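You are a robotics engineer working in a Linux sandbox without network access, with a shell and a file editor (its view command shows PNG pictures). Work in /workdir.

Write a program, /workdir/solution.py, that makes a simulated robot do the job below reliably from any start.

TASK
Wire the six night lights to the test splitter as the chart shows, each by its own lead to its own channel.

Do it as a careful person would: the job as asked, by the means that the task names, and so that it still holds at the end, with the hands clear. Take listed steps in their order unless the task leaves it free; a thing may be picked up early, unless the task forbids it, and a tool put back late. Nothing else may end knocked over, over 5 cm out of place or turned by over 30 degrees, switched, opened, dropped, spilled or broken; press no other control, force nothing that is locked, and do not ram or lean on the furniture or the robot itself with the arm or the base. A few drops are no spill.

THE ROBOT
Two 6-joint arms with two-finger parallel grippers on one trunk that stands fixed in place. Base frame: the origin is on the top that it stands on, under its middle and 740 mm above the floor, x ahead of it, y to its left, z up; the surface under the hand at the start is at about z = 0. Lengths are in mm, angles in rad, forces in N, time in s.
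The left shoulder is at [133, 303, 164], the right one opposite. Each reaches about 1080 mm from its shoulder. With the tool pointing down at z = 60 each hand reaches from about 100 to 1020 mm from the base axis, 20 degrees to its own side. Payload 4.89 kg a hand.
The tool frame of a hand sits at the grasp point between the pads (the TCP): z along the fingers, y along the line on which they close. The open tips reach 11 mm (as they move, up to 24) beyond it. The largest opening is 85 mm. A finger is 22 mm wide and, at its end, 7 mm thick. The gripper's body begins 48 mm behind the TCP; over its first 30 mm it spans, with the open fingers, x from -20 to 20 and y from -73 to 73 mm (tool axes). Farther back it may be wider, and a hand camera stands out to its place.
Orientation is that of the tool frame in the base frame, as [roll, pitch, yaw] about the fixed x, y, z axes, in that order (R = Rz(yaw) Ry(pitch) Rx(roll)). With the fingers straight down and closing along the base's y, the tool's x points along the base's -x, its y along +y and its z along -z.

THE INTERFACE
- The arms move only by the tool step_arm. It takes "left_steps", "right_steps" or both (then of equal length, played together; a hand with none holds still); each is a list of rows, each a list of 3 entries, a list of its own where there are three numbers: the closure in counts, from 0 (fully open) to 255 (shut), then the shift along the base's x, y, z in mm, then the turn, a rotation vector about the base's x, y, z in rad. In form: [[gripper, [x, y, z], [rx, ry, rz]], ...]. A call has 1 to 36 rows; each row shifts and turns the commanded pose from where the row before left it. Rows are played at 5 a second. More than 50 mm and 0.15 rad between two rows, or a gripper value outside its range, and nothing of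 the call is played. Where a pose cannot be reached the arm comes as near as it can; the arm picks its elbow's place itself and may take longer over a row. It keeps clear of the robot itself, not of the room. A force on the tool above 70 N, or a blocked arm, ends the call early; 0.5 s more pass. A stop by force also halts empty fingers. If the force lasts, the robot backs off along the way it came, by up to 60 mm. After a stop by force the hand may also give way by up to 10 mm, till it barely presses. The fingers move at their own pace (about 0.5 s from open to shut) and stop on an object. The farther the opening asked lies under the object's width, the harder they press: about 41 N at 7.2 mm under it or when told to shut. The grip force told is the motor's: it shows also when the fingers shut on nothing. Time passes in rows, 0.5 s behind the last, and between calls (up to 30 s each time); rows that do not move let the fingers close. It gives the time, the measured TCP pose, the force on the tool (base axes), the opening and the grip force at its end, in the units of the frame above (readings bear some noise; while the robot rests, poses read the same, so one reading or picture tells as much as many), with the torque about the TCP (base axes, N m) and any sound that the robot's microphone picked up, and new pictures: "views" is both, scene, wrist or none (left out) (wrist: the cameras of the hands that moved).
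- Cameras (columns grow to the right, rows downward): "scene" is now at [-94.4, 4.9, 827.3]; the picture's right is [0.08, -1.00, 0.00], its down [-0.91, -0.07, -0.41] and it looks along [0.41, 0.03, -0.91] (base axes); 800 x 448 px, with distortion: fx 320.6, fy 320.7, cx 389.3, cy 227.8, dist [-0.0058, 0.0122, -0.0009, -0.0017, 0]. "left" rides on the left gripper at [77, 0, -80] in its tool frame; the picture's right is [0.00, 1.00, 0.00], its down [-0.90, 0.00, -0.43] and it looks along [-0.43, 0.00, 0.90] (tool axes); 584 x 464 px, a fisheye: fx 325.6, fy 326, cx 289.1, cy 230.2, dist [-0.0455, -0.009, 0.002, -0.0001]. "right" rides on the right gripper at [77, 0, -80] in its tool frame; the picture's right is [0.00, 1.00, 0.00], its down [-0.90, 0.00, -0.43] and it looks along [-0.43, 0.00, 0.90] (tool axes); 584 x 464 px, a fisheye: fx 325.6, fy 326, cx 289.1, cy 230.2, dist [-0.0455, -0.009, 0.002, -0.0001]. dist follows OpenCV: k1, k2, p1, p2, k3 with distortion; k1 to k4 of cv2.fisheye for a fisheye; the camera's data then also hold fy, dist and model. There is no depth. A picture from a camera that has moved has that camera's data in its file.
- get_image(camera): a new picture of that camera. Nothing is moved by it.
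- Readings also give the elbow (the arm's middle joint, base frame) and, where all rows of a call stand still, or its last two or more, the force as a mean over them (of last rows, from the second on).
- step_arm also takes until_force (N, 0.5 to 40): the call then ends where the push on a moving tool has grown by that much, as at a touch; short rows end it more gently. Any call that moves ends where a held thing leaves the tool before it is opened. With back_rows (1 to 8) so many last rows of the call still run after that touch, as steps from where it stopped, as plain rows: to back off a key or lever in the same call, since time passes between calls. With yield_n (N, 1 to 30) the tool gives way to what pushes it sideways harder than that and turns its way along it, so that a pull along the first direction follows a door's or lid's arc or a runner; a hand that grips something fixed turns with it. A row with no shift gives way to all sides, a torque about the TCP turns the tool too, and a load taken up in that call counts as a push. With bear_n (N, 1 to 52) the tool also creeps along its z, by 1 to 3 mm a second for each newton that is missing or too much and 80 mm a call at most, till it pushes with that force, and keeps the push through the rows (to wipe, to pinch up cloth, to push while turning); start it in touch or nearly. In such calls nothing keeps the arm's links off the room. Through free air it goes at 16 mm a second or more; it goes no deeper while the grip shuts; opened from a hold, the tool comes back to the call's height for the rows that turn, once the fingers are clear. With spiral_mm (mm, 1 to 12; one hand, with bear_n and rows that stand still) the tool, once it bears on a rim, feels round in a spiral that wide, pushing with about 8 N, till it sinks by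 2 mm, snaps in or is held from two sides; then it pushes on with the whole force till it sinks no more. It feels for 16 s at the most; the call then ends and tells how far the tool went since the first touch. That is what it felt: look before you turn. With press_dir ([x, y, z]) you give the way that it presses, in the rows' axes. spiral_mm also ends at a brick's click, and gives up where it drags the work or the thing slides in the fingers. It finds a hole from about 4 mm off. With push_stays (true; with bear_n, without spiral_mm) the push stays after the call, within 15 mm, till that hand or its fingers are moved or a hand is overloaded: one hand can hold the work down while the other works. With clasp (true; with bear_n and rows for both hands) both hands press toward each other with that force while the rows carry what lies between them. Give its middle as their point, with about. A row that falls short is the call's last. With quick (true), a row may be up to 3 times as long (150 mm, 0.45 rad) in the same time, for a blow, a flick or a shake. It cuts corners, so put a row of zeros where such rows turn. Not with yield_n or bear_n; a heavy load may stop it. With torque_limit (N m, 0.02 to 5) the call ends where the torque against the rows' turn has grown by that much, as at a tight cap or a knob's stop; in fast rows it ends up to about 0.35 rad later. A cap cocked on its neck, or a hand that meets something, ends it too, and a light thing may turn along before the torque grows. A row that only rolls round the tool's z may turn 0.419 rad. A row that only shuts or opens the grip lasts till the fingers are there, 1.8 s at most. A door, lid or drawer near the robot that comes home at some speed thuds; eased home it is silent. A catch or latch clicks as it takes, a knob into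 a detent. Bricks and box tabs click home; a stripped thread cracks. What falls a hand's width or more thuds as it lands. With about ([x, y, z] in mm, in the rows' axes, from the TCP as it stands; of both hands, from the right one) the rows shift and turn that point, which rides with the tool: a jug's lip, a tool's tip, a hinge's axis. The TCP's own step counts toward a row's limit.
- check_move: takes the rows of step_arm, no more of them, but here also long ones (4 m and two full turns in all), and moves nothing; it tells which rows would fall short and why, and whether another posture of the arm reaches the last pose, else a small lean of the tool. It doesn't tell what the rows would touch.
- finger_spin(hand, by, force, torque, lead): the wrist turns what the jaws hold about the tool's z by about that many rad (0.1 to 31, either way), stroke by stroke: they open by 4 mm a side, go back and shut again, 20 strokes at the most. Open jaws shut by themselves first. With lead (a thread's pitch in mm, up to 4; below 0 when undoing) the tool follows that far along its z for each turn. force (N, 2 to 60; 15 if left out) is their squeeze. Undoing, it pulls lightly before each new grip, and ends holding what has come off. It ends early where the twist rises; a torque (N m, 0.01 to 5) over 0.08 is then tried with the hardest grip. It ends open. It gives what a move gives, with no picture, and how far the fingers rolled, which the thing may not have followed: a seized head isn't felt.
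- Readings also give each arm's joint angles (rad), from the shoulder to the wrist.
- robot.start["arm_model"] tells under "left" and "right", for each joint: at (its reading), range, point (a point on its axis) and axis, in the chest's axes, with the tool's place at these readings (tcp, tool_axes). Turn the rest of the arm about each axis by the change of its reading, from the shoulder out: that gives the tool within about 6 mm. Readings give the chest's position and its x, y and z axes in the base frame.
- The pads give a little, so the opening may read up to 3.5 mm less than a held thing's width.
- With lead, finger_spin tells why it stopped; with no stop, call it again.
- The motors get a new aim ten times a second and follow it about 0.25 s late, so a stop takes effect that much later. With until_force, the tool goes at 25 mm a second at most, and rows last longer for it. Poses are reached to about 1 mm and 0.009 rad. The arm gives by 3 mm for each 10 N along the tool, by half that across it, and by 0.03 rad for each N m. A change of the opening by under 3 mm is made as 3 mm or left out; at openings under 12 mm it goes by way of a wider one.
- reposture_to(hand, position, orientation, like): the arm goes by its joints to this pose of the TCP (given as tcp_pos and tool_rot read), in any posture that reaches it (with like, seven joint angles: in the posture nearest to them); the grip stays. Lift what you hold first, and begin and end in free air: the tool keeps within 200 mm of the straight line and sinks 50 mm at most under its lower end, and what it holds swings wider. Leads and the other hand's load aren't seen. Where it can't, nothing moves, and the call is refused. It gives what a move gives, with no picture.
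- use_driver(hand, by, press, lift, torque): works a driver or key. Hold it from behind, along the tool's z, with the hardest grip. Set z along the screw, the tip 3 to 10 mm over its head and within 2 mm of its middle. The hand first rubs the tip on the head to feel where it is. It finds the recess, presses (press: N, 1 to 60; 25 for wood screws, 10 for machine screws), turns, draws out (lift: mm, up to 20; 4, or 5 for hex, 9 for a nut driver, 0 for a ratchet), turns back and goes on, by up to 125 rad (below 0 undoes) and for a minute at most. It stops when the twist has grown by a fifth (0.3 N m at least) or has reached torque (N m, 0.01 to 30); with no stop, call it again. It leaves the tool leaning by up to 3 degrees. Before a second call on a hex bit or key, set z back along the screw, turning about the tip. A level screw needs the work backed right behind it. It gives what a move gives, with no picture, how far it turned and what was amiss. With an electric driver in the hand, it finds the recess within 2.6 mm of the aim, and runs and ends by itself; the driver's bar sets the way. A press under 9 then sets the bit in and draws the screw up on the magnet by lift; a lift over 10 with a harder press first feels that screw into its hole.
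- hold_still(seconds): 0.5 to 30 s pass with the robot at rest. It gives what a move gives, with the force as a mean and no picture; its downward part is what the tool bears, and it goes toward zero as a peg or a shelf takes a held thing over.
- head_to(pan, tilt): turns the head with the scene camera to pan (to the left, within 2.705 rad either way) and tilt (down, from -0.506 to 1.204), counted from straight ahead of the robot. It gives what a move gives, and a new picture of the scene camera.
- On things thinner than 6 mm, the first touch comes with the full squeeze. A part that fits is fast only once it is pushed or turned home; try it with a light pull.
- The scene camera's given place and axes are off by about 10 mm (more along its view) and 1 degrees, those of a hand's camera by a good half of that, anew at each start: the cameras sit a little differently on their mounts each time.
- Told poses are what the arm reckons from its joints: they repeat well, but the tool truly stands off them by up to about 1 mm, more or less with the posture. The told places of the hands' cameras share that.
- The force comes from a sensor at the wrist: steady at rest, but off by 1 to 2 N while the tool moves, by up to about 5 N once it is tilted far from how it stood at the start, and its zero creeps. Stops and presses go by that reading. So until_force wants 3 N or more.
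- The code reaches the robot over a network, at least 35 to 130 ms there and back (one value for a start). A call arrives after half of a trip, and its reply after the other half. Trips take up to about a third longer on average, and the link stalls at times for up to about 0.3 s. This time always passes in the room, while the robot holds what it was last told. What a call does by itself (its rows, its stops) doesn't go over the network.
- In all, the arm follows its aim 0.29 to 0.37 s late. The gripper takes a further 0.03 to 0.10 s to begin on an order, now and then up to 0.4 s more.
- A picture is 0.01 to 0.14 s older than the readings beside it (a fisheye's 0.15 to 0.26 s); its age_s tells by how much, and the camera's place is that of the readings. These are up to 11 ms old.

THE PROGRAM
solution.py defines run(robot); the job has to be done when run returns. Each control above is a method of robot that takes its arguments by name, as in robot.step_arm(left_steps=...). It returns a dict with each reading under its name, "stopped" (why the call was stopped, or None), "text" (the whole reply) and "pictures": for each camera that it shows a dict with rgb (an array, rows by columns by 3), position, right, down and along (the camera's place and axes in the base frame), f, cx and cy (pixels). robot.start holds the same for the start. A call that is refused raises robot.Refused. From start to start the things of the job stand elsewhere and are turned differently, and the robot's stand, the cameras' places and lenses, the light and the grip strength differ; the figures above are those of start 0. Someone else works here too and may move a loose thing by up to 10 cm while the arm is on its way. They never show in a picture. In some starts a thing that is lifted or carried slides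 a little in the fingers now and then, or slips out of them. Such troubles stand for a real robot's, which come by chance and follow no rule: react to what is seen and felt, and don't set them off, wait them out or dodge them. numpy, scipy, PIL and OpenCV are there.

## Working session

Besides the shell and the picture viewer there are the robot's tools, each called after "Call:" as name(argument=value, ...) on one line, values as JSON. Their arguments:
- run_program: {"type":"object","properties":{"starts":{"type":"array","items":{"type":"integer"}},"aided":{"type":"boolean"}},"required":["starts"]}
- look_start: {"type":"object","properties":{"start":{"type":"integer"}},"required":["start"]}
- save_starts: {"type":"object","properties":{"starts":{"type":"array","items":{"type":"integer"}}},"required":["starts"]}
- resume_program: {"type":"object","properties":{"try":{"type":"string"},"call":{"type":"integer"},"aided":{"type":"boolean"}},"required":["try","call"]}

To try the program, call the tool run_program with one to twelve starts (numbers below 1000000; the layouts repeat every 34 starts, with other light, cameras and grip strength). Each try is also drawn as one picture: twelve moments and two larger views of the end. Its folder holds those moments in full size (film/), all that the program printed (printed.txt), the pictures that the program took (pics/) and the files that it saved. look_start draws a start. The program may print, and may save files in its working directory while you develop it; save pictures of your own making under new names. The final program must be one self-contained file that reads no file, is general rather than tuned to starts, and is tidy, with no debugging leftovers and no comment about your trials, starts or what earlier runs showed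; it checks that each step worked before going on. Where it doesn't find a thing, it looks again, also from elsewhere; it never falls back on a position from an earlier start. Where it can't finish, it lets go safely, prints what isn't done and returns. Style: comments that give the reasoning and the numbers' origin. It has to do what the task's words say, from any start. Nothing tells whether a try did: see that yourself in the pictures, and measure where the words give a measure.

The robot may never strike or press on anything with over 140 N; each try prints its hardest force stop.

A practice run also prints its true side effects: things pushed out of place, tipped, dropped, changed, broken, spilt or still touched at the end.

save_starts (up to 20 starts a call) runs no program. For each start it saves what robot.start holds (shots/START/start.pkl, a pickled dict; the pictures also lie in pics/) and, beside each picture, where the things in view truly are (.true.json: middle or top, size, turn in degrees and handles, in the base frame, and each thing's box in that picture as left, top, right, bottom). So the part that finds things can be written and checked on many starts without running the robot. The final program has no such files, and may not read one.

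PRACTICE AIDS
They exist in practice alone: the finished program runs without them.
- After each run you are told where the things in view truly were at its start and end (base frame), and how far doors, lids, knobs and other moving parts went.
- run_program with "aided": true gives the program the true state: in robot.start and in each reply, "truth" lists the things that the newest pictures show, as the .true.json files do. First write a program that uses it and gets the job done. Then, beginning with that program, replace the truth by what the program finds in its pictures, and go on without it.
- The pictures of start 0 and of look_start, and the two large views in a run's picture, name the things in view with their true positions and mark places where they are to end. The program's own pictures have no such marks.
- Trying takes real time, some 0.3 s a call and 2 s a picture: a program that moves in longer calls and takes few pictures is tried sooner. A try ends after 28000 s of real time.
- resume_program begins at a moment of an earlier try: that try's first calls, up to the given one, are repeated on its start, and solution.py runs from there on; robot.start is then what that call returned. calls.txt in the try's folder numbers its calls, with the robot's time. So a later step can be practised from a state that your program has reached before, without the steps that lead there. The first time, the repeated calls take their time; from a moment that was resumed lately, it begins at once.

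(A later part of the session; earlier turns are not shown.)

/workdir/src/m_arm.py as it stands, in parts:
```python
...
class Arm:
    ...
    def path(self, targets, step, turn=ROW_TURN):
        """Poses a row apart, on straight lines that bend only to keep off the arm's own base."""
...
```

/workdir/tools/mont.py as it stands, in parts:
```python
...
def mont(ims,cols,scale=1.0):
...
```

Call:
run_program(starts=[340,341,342,343,344,345,346,347,348,349,350,351], aided=false)

```text
start 340: the program ran to its end; ended at 1011 s after 391 calls; force stops 0; side effects: none; picture: runs/032_start340/film.png
truly, at the start (base frame, mm): black lead middle [301.0, 2.0, 2.0]; black flat plug middle [300.0, 119.0, 6.0], turned 171.0 degrees; black round plug middle [339.0, 113.0, 6.0], turned 171.0 degrees; red lead middle [84.0, 177.0, 2.0]; red flat plug middle [71.0, 293.0, 6.0], turned 176.0 degrees; red round plug middle [111.0, 291.0, 6.0], turned 176.0 degrees; blue lead middle [298.0, -212.0, 2.0]; blue flat plug middle [302.0, -95.0, 6.0], turned 169.0 degrees; blue round plug middle [341.0, -103.0, 6.0], turned 168.0 degrees; yellow lead middle [191.0, -189.0, 2.0]; yellow flat plug middle [161.0, -76.0, 6.0], turned -175.0 degrees; yellow round plug middle [201.0, -72.0, 6.0], turned -175.0 degrees; white lead middle [219.0, 77.0, 2.0]; white flat plug middle [193.0, 191.0, 6.0], turned -177.0 degrees; white round plug middle [233.0, 193.0, 6.0], turned -177.0 degrees; green lead middle [324.0, 220.0, 2.0]
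truly, at the end (base frame, mm): black lead middle [302.0, 272.0, 20.0]; black flat plug middle [381.0, 127.0, 33.0], turned -92.0 degrees; black round plug middle [381.0, 418.0, 33.0], turned 89.0 degrees; red lead middle [287.0, 216.0, 15.0]; red flat plug middle [381.0, 96.0, 33.0], turned 90.0 degrees; red round plug middle [381.0, 325.0, 33.0], turned -89.0 degrees; blue lead middle [306.0, 225.0, 21.0]; blue flat plug middle [381.0, 158.0, 33.0], turned 88.0 degrees; blue round plug middle [381.0, 232.0, 34.0], turned 90.0 degrees; yellow lead middle [270.0, -16.0, 14.0]; yellow flat plug middle [381.0, 34.0, 33.0], turned 90.0 degrees; yellow round plug middle [381.0, -72.0, 33.0], turned 90.0 degrees; white lead middle [302.0, -91.0, 15.0]; white flat plug middle [381.0, 2.0, 33.0], turned 92.0 degrees; white round plug middle [381.0, -165.0, 33.0], turned 90.0 degrees; green lead middle [317.0, -98.0, 14.0]
Trying again: the black flat plug didn't go in.
All six lights are wired.

start 341: the program ran to its end; ended at 872 s after 335 calls; force stops 1, the hardest at 70 N; side effects: none; picture: runs/032_start341/film.png
truly, at the start (base frame, mm): black lead middle [309.0, 411.0, 2.0]; black flat plug middle [317.0, 528.0, 6.0], turned 166.0 degrees; black round plug middle [356.0, 518.0, 6.0], turned 166.0 degrees; red lead middle [160.0, 619.0, 2.0]; red flat plug middle [173.0, 736.0, 6.0], turned 164.0 degrees; red round plug middle [211.0, 725.0, 6.0], turned 164.0 degrees; blue lead middle [410.0, 143.0, 2.0]; blue flat plug middle [368.0, 251.0, 6.0], turned -166.0 degrees; blue round plug middle [407.0, 261.0, 6.0], turned -166.0 degrees; yellow lead middle [172.0, 178.0, 2.0]; yellow flat plug middle [203.0, 291.0, 6.0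], turned 155.0 degrees; yellow round plug middle [240.0, 274.0, 6.0], turned 155.0 degrees; white lead middle [236.0, 357.0, 3.0]; white flat plug middle [191.0, 455.0, 6.0], turned -164.0 degrees; white round plug middle [229.0, 466.0, 6.0], turned -164.0 degrees; green lead middle [342.0, 615.0, 2.0]
truly, at the end (base frame, mm): black lead middle [355.0, 622.0, 19.0]; black flat plug middle [431.0, 477.0, 33.0], turned 88.0 degrees; black round plug middle [431.0, 768.0, 33.0], turned -90.0 degrees; red lead middle [334.0, 566.0, 36.0]; red flat plug middle [431.0, 446.0, 33.0], turned 90.0 degrees; red round plug middle [431.0, 675.0, 33.0], turned -90.0 degrees; blue lead middle [333.0, 563.0, 21.0]; blue flat plug middle [430.0, 507.0, 33.0], turned 90.0 degrees; blue round plug middle [431.0, 582.0, 33.0], turned -90.0 degrees; yellow lead middle [320.0, 328.0, 13.0]; yellow flat plug middle [431.0, 384.0, 33.0], turned 89.0 degrees; yellow round plug middle [431.0, 278.0, 33.0], turned 90.0 degrees; white lead middle [387.0, 288.0, 26.0]; white flat plug middle [431.0, 353.0, 33.0], turned -90.0 degrees; white round plug middle [430.0, 185.0, 33.0], turned -91.0 degrees; green lead middle [369.0, 254.0, 13.0]
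All six lights are wired.

start 342: the program ran to its end; ended at 781 s after 295 calls; force stops 0; side effects: none; picture: runs/032_start342/film.png
truly, at the start (base frame, mm): black lead middle [406.0, 329.0, 2.0]; black flat plug middle [362.0, 437.0, 6.0], turned -168.0 degrees; black round plug middle [401.0, 446.0, 6.0], turned -168.0 degrees; red lead middle [221.0, 566.0, 2.0]; red flat plug middle [200.0, 681.0, 6.0], turned -179.0 degrees; red round plug middle [240.0, 681.0, 6.0], turned -179.0 degrees; blue lead middle [285.0, 77.0, 4.0]; blue flat plug middle [329.0, 185.0, 6.0], turned 149.0 degrees; blue round plug middle [363.0, 164.0, 6.0], turned 148.0 degrees; yellow lead middle [231.0, 131.0, 2.0]; yellow flat plug middle [154.0, 220.0, 6.0], turned -149.0 degrees; yellow round plug middle [189.0, 240.0, 6.0], turned -149.0 degrees; white lead middle [307.0, 336.0, 2.0]; white flat plug middle [227.0, 421.0, 6.0], turned -147.0 degrees; white round plug middle [260.0, 443.0, 6.0], turned -147.0 degrees; green lead middle [327.0, 467.0, 3.0]
truly, at the end (base frame, mm): black lead middle [356.0, 521.0, 17.0]; black flat plug middle [431.0, 377.0, 33.0], turned 89.0 degrees; red lead middle [335.0, 464.0, 24.0]; red flat plug middle [431.0, 345.0, 33.0], turned 90.0 degrees; red round plug middle [431.0, 575.0, 33.0], turned -90.0 degrees; blue lead middle [320.0, 452.0, 21.0]; blue flat plug middle [431.0, 407.0, 33.0], turned 90.0 degrees; blue round plug middle [431.0, 482.0, 33.0], turned -90.0 degrees; yellow lead middle [320.0, 232.0, 14.0]; yellow flat plug middle [431.0, 283.0, 33.0], turned 90.0 degrees; yellow round plug middle [431.0, 178.0, 33.0], turned 90.0 degrees; white lead middle [325.0, 168.0, 14.0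]; white flat plug middle [431.0, 252.0, 33.0], turned 93.0 degrees; white round plug middle [431.0, 85.0, 33.0], turned 90.0 degrees; green lead middle [376.0, 155.0, 17.0]; green flat plug middle [430.0, 314.0, 32.0], turned 92.0 degrees
All six lights are wired.

start 343: the program ran to its end; ended at 1019 s after 379 calls; force stops 0; side effects: none; picture: runs/032_start343/film.png
truly, at the start (base frame, mm): black lead middle [334.0, 1.0, 2.0]; black flat plug middle [321.0, 105.0, 6.0], turned 167.0 degrees; black round plug middle [359.0, 96.0, 6.0], turned 167.0 degrees; red lead middle [223.0, 258.0, 2.0]; red flat plug middle [186.0, 369.0, 6.0], turned -171.0 degrees; red round plug middle [225.0, 376.0, 6.0], turned -171.0 degrees; blue lead middle [411.0, -173.0, 2.0]; blue flat plug middle [361.0, -70.0, 6.0], turned -157.0 degrees; blue round plug middle [398.0, -55.0, 6.0], turned -157.0 degrees; yellow lead middle [256.0, -170.0, 2.0]; yellow flat plug middle [244.0, -54.0, 6.0], turned 176.0 degrees; yellow round plug middle [284.0, -56.0, 6.0], turned 176.0 degrees; white lead middle [282.0, 91.0, 2.0]; white flat plug middle [290.0, 202.0, 6.0], turned 178.0 degrees; white round plug middle [330.0, 200.0, 6.0], turned 178.0 degrees; green lead middle [399.0, 277.0, 2.0]
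truly, at the end (base frame, mm): black lead middle [354.0, 323.0, 22.0]; black flat plug middle [431.0, 177.0, 33.0], turned -91.0 degrees; black round plug middle [431.0, 468.0, 33.0], turned -90.0 degrees; red lead middle [338.0, 255.0, 21.0]; red flat plug middle [430.0, 147.0, 33.0], turned -93.0 degrees; red round plug middle [431.0, 375.0, 33.0], turned 90.0 degrees; blue lead middle [322.0, 257.0, 21.0]; blue flat plug middle [431.0, 208.0, 33.0], turned 87.0 degrees; blue round plug middle [430.0, 282.0, 33.0], turned -90.0 degrees; yellow lead middle [320.0, 34.0, 15.0]; yellow flat plug middle [431.0, 83.0, 33.0], turned 90.0 degrees; yellow round plug middle [431.0, -22.0, 33.0], turned 90.0 degrees; white lead middle [327.0, -21.0, 12.0]; white flat plug middle [431.0, 52.0, 33.0], turned 92.0 degrees; white round plug middle [431.0, -115.0, 33.0], turned 90.0 degrees; green lead middle [365.0, -47.0, 22.0]
Trying again: the green flat plug didn't go in.
All six lights are wired.

start 344: the program ran to its end; ended at 1308 s after 527 calls; force stops 0; side effects: none; picture: runs/032_start344/film.png
truly, at the start (base frame, mm): black lead middle [336.0, 398.0, 2.0]; black flat plug middle [280.0, 500.0, 6.0], turned -161.0 degrees; black round plug middle [318.0, 513.0, 6.0], turned -161.0 degrees; red lead middle [61.0, 611.0, 2.0]; red flat plug middle [54.0, 727.0, 6.0], turned 173.0 degrees; red round plug middle [94.0, 723.0, 6.0], turned 173.0 degrees; blue lead middle [348.0, 190.0, 2.0]; blue flat plug middle [331.0, 306.0, 6.0], turned 178.0 degrees; blue round plug middle [371.0, 305.0, 6.0], turned 178.0 degrees; yellow lead middle [240.0, 205.0, 2.0]; yellow flat plug middle [163.0, 293.0, 6.0], turned -149.0 degrees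; yellow round plug middle [197.0, 314.0, 6.0], turned -149.0 degrees; white lead middle [212.0, 382.0, 2.0]; white flat plug middle [189.0, 499.0, 6.0], turned 167.0 degrees; white round plug middle [228.0, 490.0, 6.0], turned 167.0 degrees; green lead middle [358.0, 631.0, 2.0]
truly, at the end (base frame, mm): black lead middle [320.0, 655.0, 23.0]; black flat plug middle [381.0, 526.0, 33.0], turned 90.0 degrees; black round plug middle [381.0, 818.0, 33.0], turned -90.0 degrees; red lead middle [286.0, 613.0, 14.0]; red flat plug middle [381.0, 495.0, 33.0], turned 90.0 degrees; red round plug middle [381.0, 725.0, 33.0], turned -90.0 degrees; blue lead middle [336.0, 542.0, 20.0]; blue flat plug middle [381.0, 558.0, 33.0], turned 88.0 degrees; blue round plug middle [381.0, 632.0, 33.0], turned -90.0 degrees; yellow lead middle [281.0, 384.0, 24.0]; yellow flat plug middle [381.0, 435.0, 33.0], turned 87.0 degrees; yellow round plug middle [381.0, 328.0, 33.0], turned -90.0 degrees; white lead middle [337.0, 329.0, 23.0]; white flat plug middle [381.0, 403.0, 33.0], turned -90.0 degrees; white round plug middle [381.0, 235.0, 33.0], turned -91.0 degrees; green lead middle [340.0, 296.0, 16.0]
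Trying again: no hold on the black lead is in reach.
Trying again: the fingers are 11.2 mm apart, not square on the black lead.
Trying again: something lies before the socket.
All six lights are wired.

start 345: the program ran to its end; ended at 824 s after 311 calls; force stops 0; side effects: none; picture: runs/032_start345/film.png
truly, at the start (base frame, mm): black lead middle [386.0, 291.0, 2.0]; black flat plug middle [329.0, 393.0, 6.0], turned -160.0 degrees; black round plug middle [366.0, 406.0, 6.0], turned -160.0 degrees; red lead middle [254.0, 548.0, 2.0]; red flat plug middle [189.0, 645.0, 6.0], turned -156.0 degrees; red round plug middle [225.0, 661.0, 6.0], turned -156.0 degrees; blue lead middle [334.0, -6.0, 2.0]; blue flat plug middle [325.0, 110.0, 6.0], turned 166.0 degrees; blue round plug middle [364.0, 101.0, 6.0], turned 166.0 degrees; yellow lead middle [254.0, 45.0, 2.0]; yellow flat plug middle [247.0, 162.0, 6.0], turned 174.0 degrees; yellow round plug middle [287.0, 157.0, 6.0], turned 174.0 degrees; white lead middle [316.0, 278.0, 2.0]; white flat plug middle [234.0, 361.0, 6.0], turned -145.0 degrees; white round plug middle [267.0, 384.0, 6.0], turned -145.0 degrees; green lead middle [414.0, 541.0, 2.0]
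truly, at the end (base frame, mm): black lead middle [356.0, 523.0, 17.0]; black flat plug middle [431.0, 377.0, 33.0], turned 88.0 degrees; black round plug middle [431.0, 668.0, 33.0], turned -89.0 degrees; red lead middle [332.0, 464.0, 39.0]; red flat plug middle [431.0, 345.0, 33.0], turned -90.0 degrees; red round plug middle [431.0, 575.0, 33.0], turned -90.0 degrees; blue lead middle [335.0, 476.0, 24.0]; blue flat plug middle [431.0, 407.0, 33.0], turned 90.0 degrees; blue round plug middle [431.0, 482.0, 33.0], turned -90.0 degrees; yellow lead middle [320.0, 227.0, 13.0]; yellow flat plug middle [431.0, 284.0, 33.0], turned 90.0 degrees; yellow round plug middle [431.0, 178.0, 33.0], turned 90.0 degrees; white lead middle [325.0, 171.0, 15.0]; white flat plug middle [431.0, 252.0, 33.0], turned 91.0 degrees; white round plug middle [431.0, 85.0, 33.0], turned 90.0 degrees; green lead middle [367.0, 153.0, 16.0]
All six lights are wired.

start 346: the program ran to its end; ended at 727 s after 260 calls; force stops 0; side effects: none; picture: runs/032_start346/film.png
truly, at the start (base frame, mm): black lead middle [336.0, 26.0, 2.0]; black flat plug middle [335.0, 96.0, 6.0], turned 151.0 degrees; black round plug middle [370.0, 77.0, 6.0], turned 151.0 degrees; red lead middle [246.0, 298.0, 3.0]; red flat plug middle [162.0, 356.0, 6.0], turned -172.0 degrees; red round plug middle [201.0, 362.0, 6.0], turned -172.0 degrees; blue lead middle [346.0, -131.0, 2.0]; blue flat plug middle [314.0, -19.0, 6.0], turned -174.0 degrees; blue round plug middle [353.0, -14.0, 6.0], turned -174.0 degrees; yellow lead middle [270.0, -133.0, 2.0]; yellow flat plug middle [199.0, -40.0, 6.0], turned -152.0 degrees; yellow round plug middle [234.0, -21.0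, 6.0], turned -152.0 degrees; white lead middle [205.0, 123.0, 2.0]; white flat plug middle [212.0, 239.0, 6.0], turned 167.0 degrees; white round plug middle [251.0, 230.0, 6.0], turned 166.0 degrees; green lead middle [368.0, 356.0, 2.0]
truly, at the end (base frame, mm): black lead middle [380.0, 330.0, 26.0]; black flat plug middle [431.0, 177.0, 33.0], turned 88.0 degrees; black round plug middle [431.0, 468.0, 33.0], turned 91.0 degrees; red lead middle [368.0, 250.0, 27.0]; red flat plug middle [431.0, 146.0, 33.0], turned 90.0 degrees; red round plug middle [431.0, 375.0, 33.0], turned 90.0 degrees; blue lead middle [321.0, 239.0, 22.0]; blue flat plug middle [431.0, 207.0, 33.0], turned 90.0 degrees; blue round plug middle [431.0, 282.0, 33.0], turned -90.0 degrees; yellow lead middle [320.0, 34.0, 14.0]; yellow flat plug middle [431.0, 84.0, 33.0], turned 90.0 degrees; yellow round plug middle [431.0, -22.0, 33.0], turned 90.0 degrees; white lead middle [325.0, -30.0, 14.0]; white flat plug middle [431.0, 52.0, 33.0], turned 91.0 degrees; white round plug middle [431.0, -115.0, 33.0], turned 90.0 degrees; green lead middle [368.0, -48.0, 15.0]
All six lights are wired.

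start 347: the program ran to its end; ended at 749 s after 286 calls; force stops 0; side effects: none; picture: runs/032_start347/film.png
truly, at the start (base frame, mm): black lead middle [406.0, 330.0, 2.0]; black flat plug middle [347.0, 423.0, 6.0], turned -144.0 degrees; black round plug middle [379.0, 446.0, 6.0], turned -144.0 degrees; red lead middle [254.0, 536.0, 2.0]; red flat plug middle [235.0, 652.0, 6.0], turned 179.0 degrees; red round plug middle [275.0, 652.0, 6.0], turned 179.0 degrees; blue lead middle [366.0, 72.0, 2.0]; blue flat plug middle [329.0, 183.0, 6.0], turned -171.0 degrees; blue round plug middle [368.0, 189.0, 6.0], turned -171.0 degrees; yellow lead middle [214.0, 68.0, 2.0]; yellow flat plug middle [187.0, 182.0, 6.0], turned -177.0 degrees; yellow round plug middle [227.0, 185.0, 6.0], turned -177.0 degrees; white lead middle [227.0, 270.0, 2.0]; white flat plug middle [189.0, 383.0, 6.0], turned 172.0 degrees; white round plug middle [229.0, 378.0, 6.0], turned 172.0 degrees; green lead middle [320.0, 516.0, 4.0]
truly, at the end (base frame, mm): black lead middle [371.0, 525.0, 11.0]; black flat plug middle [431.0, 377.0, 32.0], turned 89.0 degrees; red lead middle [335.0, 463.0, 16.0]; red flat plug middle [429.0, 346.0, 33.0], turned 89.0 degrees; red round plug middle [431.0, 575.0, 33.0], turned -90.0 degrees; blue lead middle [328.0, 431.0, 12.0]; blue flat plug middle [431.0, 408.0, 33.0], turned 89.0 degrees; blue round plug middle [431.0, 482.0, 33.0], turned 90.0 degrees; yellow lead middle [320.0, 227.0, 14.0]; yellow flat plug middle [431.0, 284.0, 33.0], turned 89.0 degrees; yellow round plug middle [431.0, 178.0, 33.0], turned 90.0 degrees; white lead middle [327.0, 155.0, 15.0]; white flat plug middle [431.0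, 253.0, 33.0], turned 90.0 degrees; white round plug middle [431.0, 85.0, 33.0], turned 90.0 degrees; green lead middle [382.0, 157.0, 17.0]; green flat plug middle [431.0, 314.0, 33.0], turned 92.0 degrees
All six lights are wired.

start 348: the program ran to its end; ended at 880 s after 320 calls; force stops 0; side effects: none; picture: runs/032_start348/film.png
truly, at the start (base frame, mm): black lead middle [297.0, 117.0, 3.0]; black flat plug middle [337.0, 225.0, 6.0], turned 150.0 degrees; black round plug middle [373.0, 207.0, 6.0], turned 151.0 degrees; red lead middle [164.0, 253.0, 2.0]; red flat plug middle [214.0, 359.0, 6.0], turned 145.0 degrees; red round plug middle [247.0, 336.0, 6.0], turned 145.0 degrees; blue lead middle [336.0, -210.0, 2.0]; blue flat plug middle [340.0, -120.0, 6.0], turned -163.0 degrees; blue round plug middle [378.0, -108.0, 6.0], turned -163.0 degrees; yellow lead middle [210.0, -43.0, 2.0]; yellow flat plug middle [153.0, 60.0, 6.0], turned -161.0 degrees; yellow round plug middle [191.0, 73.0, 6.0], turned -161.0 degrees; white lead middle [270.0, 67.0, 5.0]; white flat plug middle [240.0, 180.0, 6.0], turned -175.0 degrees; white round plug middle [283.0, 183.0, 6.0], turned -176.0 degrees; green lead middle [319.0, 281.0, 2.0]
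truly, at the end (base frame, mm): black lead middle [368.0, 330.0, 16.0]; black flat plug middle [431.0, 178.0, 33.0], turned 87.0 degrees; black round plug middle [431.0, 468.0, 33.0], turned 91.0 degrees; red lead middle [337.0, 258.0, 15.0]; red flat plug middle [431.0, 146.0, 33.0], turned -90.0 degrees; red round plug middle [431.0, 375.0, 33.0], turned 90.0 degrees; blue lead middle [398.0, 312.0, 14.0]; blue flat plug middle [431.0, 208.0, 33.0], turned 90.0 degrees; blue round plug middle [431.0, 282.0, 33.0], turned 90.0 degrees; yellow lead middle [320.0, 27.0, 13.0]; yellow flat plug middle [431.0, 84.0, 33.0], turned 90.0 degrees; yellow round plug middle [431.0, -22.0, 33.0], turned 90.0 degrees; white lead middle [358.0, -47.0, 41.0]; white flat plug middle [431.0, 53.0, 33.0], turned -90.0 degrees; white round plug middle [431.0, -115.0, 33.0], turned 90.0 degrees; green lead middle [368.0, -47.0, 15.0]
All six lights are wired.

start 349: the program ran to its end; ended at 2449 s after 879 calls; force stops 0; side effects: none; picture: runs/032_start349/film.png
truly, at the start (base frame, mm): black lead middle [322.0, 263.0, 4.0]; black flat plug middle [358.0, 373.0, 6.0], turned 152.0 degrees; black round plug middle [393.0, 355.0, 6.0], turned 152.0 degrees; red lead middle [242.0, 536.0, 2.0]; red flat plug middle [189.0, 640.0, 6.0], turned -163.0 degrees; red round plug middle [227.0, 652.0, 6.0], turned -163.0 degrees; blue lead middle [345.0, -1.0, 2.0]; blue flat plug middle [342.0, 113.0, 6.0], turned 176.0 degrees; blue round plug middle [382.0, 111.0, 6.0], turned 176.0 degrees; yellow lead middle [259.0, -14.0, 3.0]; yellow flat plug middle [257.0, 94.0, 6.0], turned 172.0 degrees; yellow round plug middle [297.0, 89.0, 6.0],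 turned 172.0 degrees; white lead middle [292.0, 255.0, 4.0]; white flat plug middle [221.0, 346.0, 6.0], turned -155.0 degrees; white round plug middle [256.0, 366.0, 6.0], turned -154.0 degrees; green lead middle [329.0, 479.0, 2.0]
truly, at the end (base frame, mm): black lead middle [388.0, 542.0, 27.0]; black flat plug middle [430.0, 377.0, 33.0], turned -93.0 degrees; black round plug middle [431.0, 668.0, 33.0], turned -88.0 degrees; red lead middle [366.0, 447.0, 22.0]; red flat plug middle [431.0, 346.0, 33.0], turned -90.0 degrees; red round plug middle [431.0, 575.0, 33.0], turned 91.0 degrees; blue lead middle [405.0, 495.0, 28.0]; blue flat plug middle [430.0, 408.0, 33.0], turned -91.0 degrees; blue round plug middle [430.0, 482.0, 32.0], turned -96.0 degrees; yellow lead middle [346.0, 239.0, 16.0]; yellow flat plug middle [430.0, 285.0, 33.0], turned 85.0 degrees; yellow round plug middle [431.0, 178.0, 33.0], turned 90.0 degrees; white lead middle [354.0, 183.0, 16.0]; white flat plug middle [431.0, 252.0, 33.0], turned 90.0 degrees; white round plug middle [431.0, 85.0, 33.0], turned 90.0 degrees; green lead middle [369.0, 152.0, 14.0]
Trying again: the left arm was stopped: stopped in row 10 (left hand): the force on the tool changed by as much as was asked; the commanded pose now lies on the row's line, as far along as the tool got.
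Trying again: the left arm was stopped: stopped in row 19 (left hand): the force on the tool changed by as much as was asked; the commanded pose now lies on the row's line, as far along as the tool got.
Trying again: the fingers are 10.8 mm apart, not square on the black lead.
Trying again: the left arm was stopped: stopped in row 22 (left hand): the force on the tool changed by as much as was asked; the commanded pose now lies on the row's line, as far along as the tool got.
Trying again: the black plug in the fingers is on edge.
Trying again: the black plug in the fingers is on edge.
Trying again: the blue round plug didn't go in.
Trying again: the blue round plug didn't go in.
All six lights are wired.

start 350: the program ran to its end; ended at 779 s after 291 calls; force stops 0; side effects: none; picture: runs/032_start350/film.png
truly, at the start (base frame, mm): black lead middle [310.0, 43.0, 4.0]; black flat plug middle [312.0, 168.0, 6.0], turned 171.0 degrees; black round plug middle [350.0, 142.0, 6.0], turned 179.0 degrees; red lead middle [308.0, 340.0, 2.0]; red flat plug middle [226.0, 422.0, 6.0], turned -144.0 degrees; red round plug middle [258.0, 446.0, 6.0], turned -145.0 degrees; blue lead middle [417.0, -176.0, 2.0]; blue flat plug middle [370.0, -78.0, 6.0], turned -149.0 degrees; blue round plug middle [405.0, -57.0, 6.0], turned -149.0 degrees; yellow lead middle [216.0, -118.0, 2.0]; yellow flat plug middle [184.0, -5.0, 6.0], turned -174.0 degrees; yellow round plug middle [224.0, -1.0, 6.0], turned -174.0 degrees; white lead middle [291.0, 81.0, 3.0]; white flat plug middle [215.0, 169.0, 6.0], turned -152.0 degrees; white round plug middle [248.0, 191.0, 6.0], turned -150.0 degrees; green lead middle [392.0, 285.0, 2.0]
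truly, at the end (base frame, mm): black lead middle [365.0, 325.0, 15.0]; black flat plug middle [431.0, 177.0, 33.0], turned 88.0 degrees; black round plug middle [431.0, 468.0, 33.0], turned -89.0 degrees; red lead middle [351.0, 272.0, 15.0]; red flat plug middle [431.0, 146.0, 33.0], turned 89.0 degrees; red round plug middle [431.0, 375.0, 33.0], turned 90.0 degrees; blue lead middle [357.0, 296.0, 14.0]; blue flat plug middle [431.0, 208.0, 33.0], turned 89.0 degrees; blue round plug middle [431.0, 282.0, 33.0], turned 91.0 degrees; yellow lead middle [320.0, 26.0, 13.0]; yellow flat plug middle [431.0, 84.0, 33.0], turned 89.0 degrees; yellow round plug middle [431.0, -22.0, 33.0], turned 90.0 degrees; white lead middle [325.0, -29.0, 16.0]; white flat plug middle [431.0, 53.0, 33.0], turned 91.0 degrees; white round plug middle [431.0, -115.0, 33.0], turned 90.0 degrees; green lead middle [367.0, -47.0, 16.0]
All six lights are wired.

start 351: the program ran to its end; ended at 672 s after 256 calls; force stops 0; side effects: none; picture: runs/032_start351/film.png
truly, at the start (base frame, mm): black lead middle [307.0, 187.0, 2.0]; black flat plug middle [322.0, 303.0, 6.0], turned 163.0 degrees; black round plug middle [360.0, 291.0, 6.0], turned 163.0 degrees; red lead middle [236.0, 438.0, 2.0]; red flat plug middle [254.0, 553.0, 6.0], turned 161.0 degrees; red round plug middle [292.0, 541.0, 6.0], turned 161.0 degrees; blue lead middle [345.0, -58.0, 2.0]; blue flat plug middle [342.0, 53.0, 6.0], turned 176.0 degrees; blue round plug middle [382.0, 50.0, 6.0], turned 176.0 degrees; yellow lead middle [229.0, -7.0, 2.0]; yellow flat plug middle [255.0, 107.0, 6.0], turned 157.0 degrees; yellow round plug middle [292.0, 92.0, 6.0], turned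 157.0 degrees; white lead middle [395.0, 282.0, 5.0]; white flat plug middle [332.0, 374.0, 6.0], turned -149.0 degrees; white round plug middle [366.0, 395.0, 6.0], turned -149.0 degrees; green lead middle [351.0, 434.0, 2.0]
truly, at the end (base frame, mm): black lead middle [354.0, 473.0, 13.0]; black flat plug middle [430.0, 327.0, 33.0], turned 87.0 degrees; black round plug middle [431.0, 618.0, 33.0], turned -89.0 degrees; red lead middle [335.0, 407.0, 21.0]; red flat plug middle [431.0, 296.0, 33.0], turned -90.0 degrees; red round plug middle [431.0, 525.0, 33.0], turned 90.0 degrees; blue lead middle [331.0, 393.0, 14.0]; blue flat plug middle [431.0, 357.0, 33.0], turned 90.0 degrees; blue round plug middle [431.0, 432.0, 33.0], turned 91.0 degrees; yellow lead middle [320.0, 178.0, 12.0]; yellow flat plug middle [431.0, 233.0, 33.0], turned 92.0 degrees; yellow round plug middle [431.0, 128.0, 33.0], turned 90.0 degrees; white lead middle [325.0, 122.0, 15.0]; white flat plug middle [431.0, 202.0, 33.0], turned 91.0 degrees; white round plug middle [431.0, 35.0, 33.0], turned 89.0 degrees; green lead middle [370.0, 102.0, 24.0]
All six lights are wired.
```

```bash
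cd /workdir && ls runs/032_start341 runs/032_start341/film && ls runs/032_start341/pics | tail -8 && grep -n -i -E "70|stopped" runs/032_start341/calls.txt | head -10; head -5 runs/032_start341/calls.txt; cat tools/mont.py
```

```text
runs/032_start341:
calls.txt
film
film.png
pics
printed.txt
solution.py

runs/032_start341/film:
00_0s.png
01_32s.png
02_70s.png
03_96s.png
04_168s.png
05_226s.png
06_284s.png
07_373s.png
08_476s.png
09_620s.png
10_732s.png
11_872s.png
361_left.json
361_left.png
369_left.json
369_left.png
371_left.json
371_left.png
373_left.json
373_left.png
18:18 70.0 s step_arm
70:70 239.6 s check_move
170:170 490.1 s step_arm
209:209 570.6 s step_arm
210:210 570.6 s check_move
253:253 701.1 s step_arm
254:254 702.5 s step_arm
255:255 705.1 s step_arm
256:256 707.1 s step_arm
257:257 708.9 s step_arm
1 5.3 s step_arm
2 9.8 s step_arm
3 11.1 s head_to
4 12.4 s check_move
5 18.8 s step_arm
import sys,cv2,numpy as np
def mont(ims,cols,scale=1.0):
    ims=[cv2.imread(i) if isinstance(i,str) else i for i in ims]
    if scale!=1: ims=[cv2.resize(i,None,fx=scale,fy=scale,interpolation=cv2.INTER_AREA if scale<1 else cv2.INTER_CUBIC) for i in ims]
    h=max(i.shape[0] for i in ims);w=max(i.shape[1] for i in ims)
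    rows=(len(ims)+cols-1)//cols
    o=np.zeros((h*rows,w*cols,3),np.uint8)
    for k,i in enumerate(ims):
        r,c=divmod(k,cols);o[r*h:r*h+i.shape[0],c*w:c*w+i.shape[1]]=i
    return o
if __name__=='__main__':
    cv2.imwrite(sys.argv[1],mont(sys.argv[4:],int(sys.argv[2]),float(sys.argv[3])))
```

View /workdir/runs/032_start341/film.png

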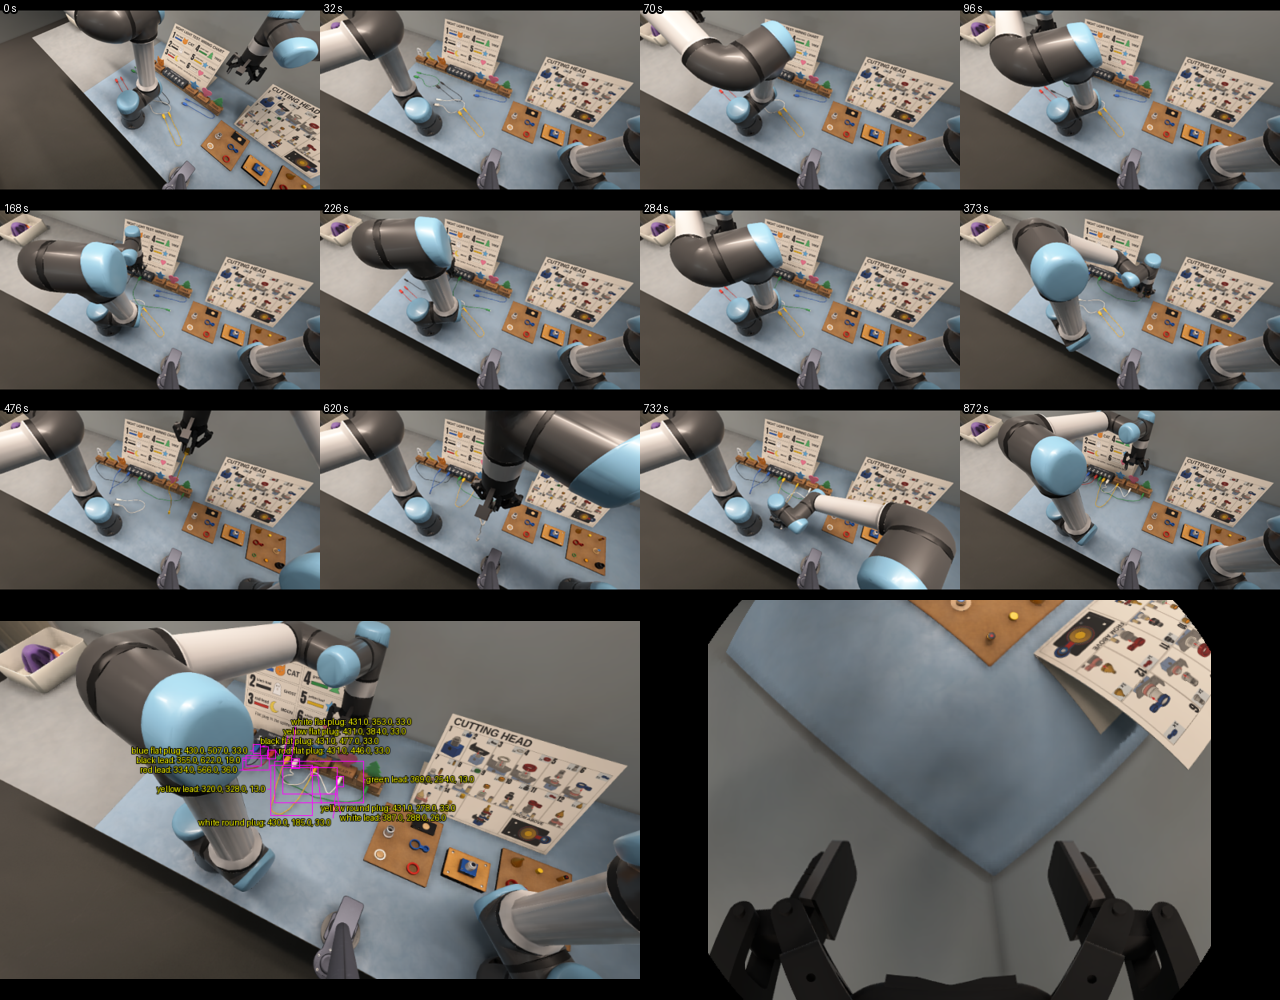

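```bash
cd /workdir && cat > tools/ends.py <<'EOF'
import sys,glob,cv2,numpy as np
sys.path.insert(0,'tools')
from mont import mont
ims=[]
for r in sys.argv[2:]:
    fs=sorted([f for f in glob.glob(f'runs/{r}/pics/*.png') if 'scene' not in f],key=lambda f:int(f.split('/')[-1].split('_')[0]))[-3:]
    for f in fs:
        i=cv2.imread(f)[40:330,40:544].copy()
        cv2.putText(i,r[-8:]+' '+f.split('/')[-1],(5,15),0,0.5,(0,255,255),1)
        ims.append(i)
cv2.imwrite(sys.argv[1],mont(ims,3,1.0))
EOF
python tools/ends.py v/m1.png 032_start340 032_start341 032_start342 032_start343; python tools/ends.py v/m2.png 032_start344 032_start345 032_start346 032_start347; python tools/ends.py v/m3.png 032_start348 032_start349 032_start350 032_start351; ls runs/032_start341/pics | wc -l
```

```text
108
```

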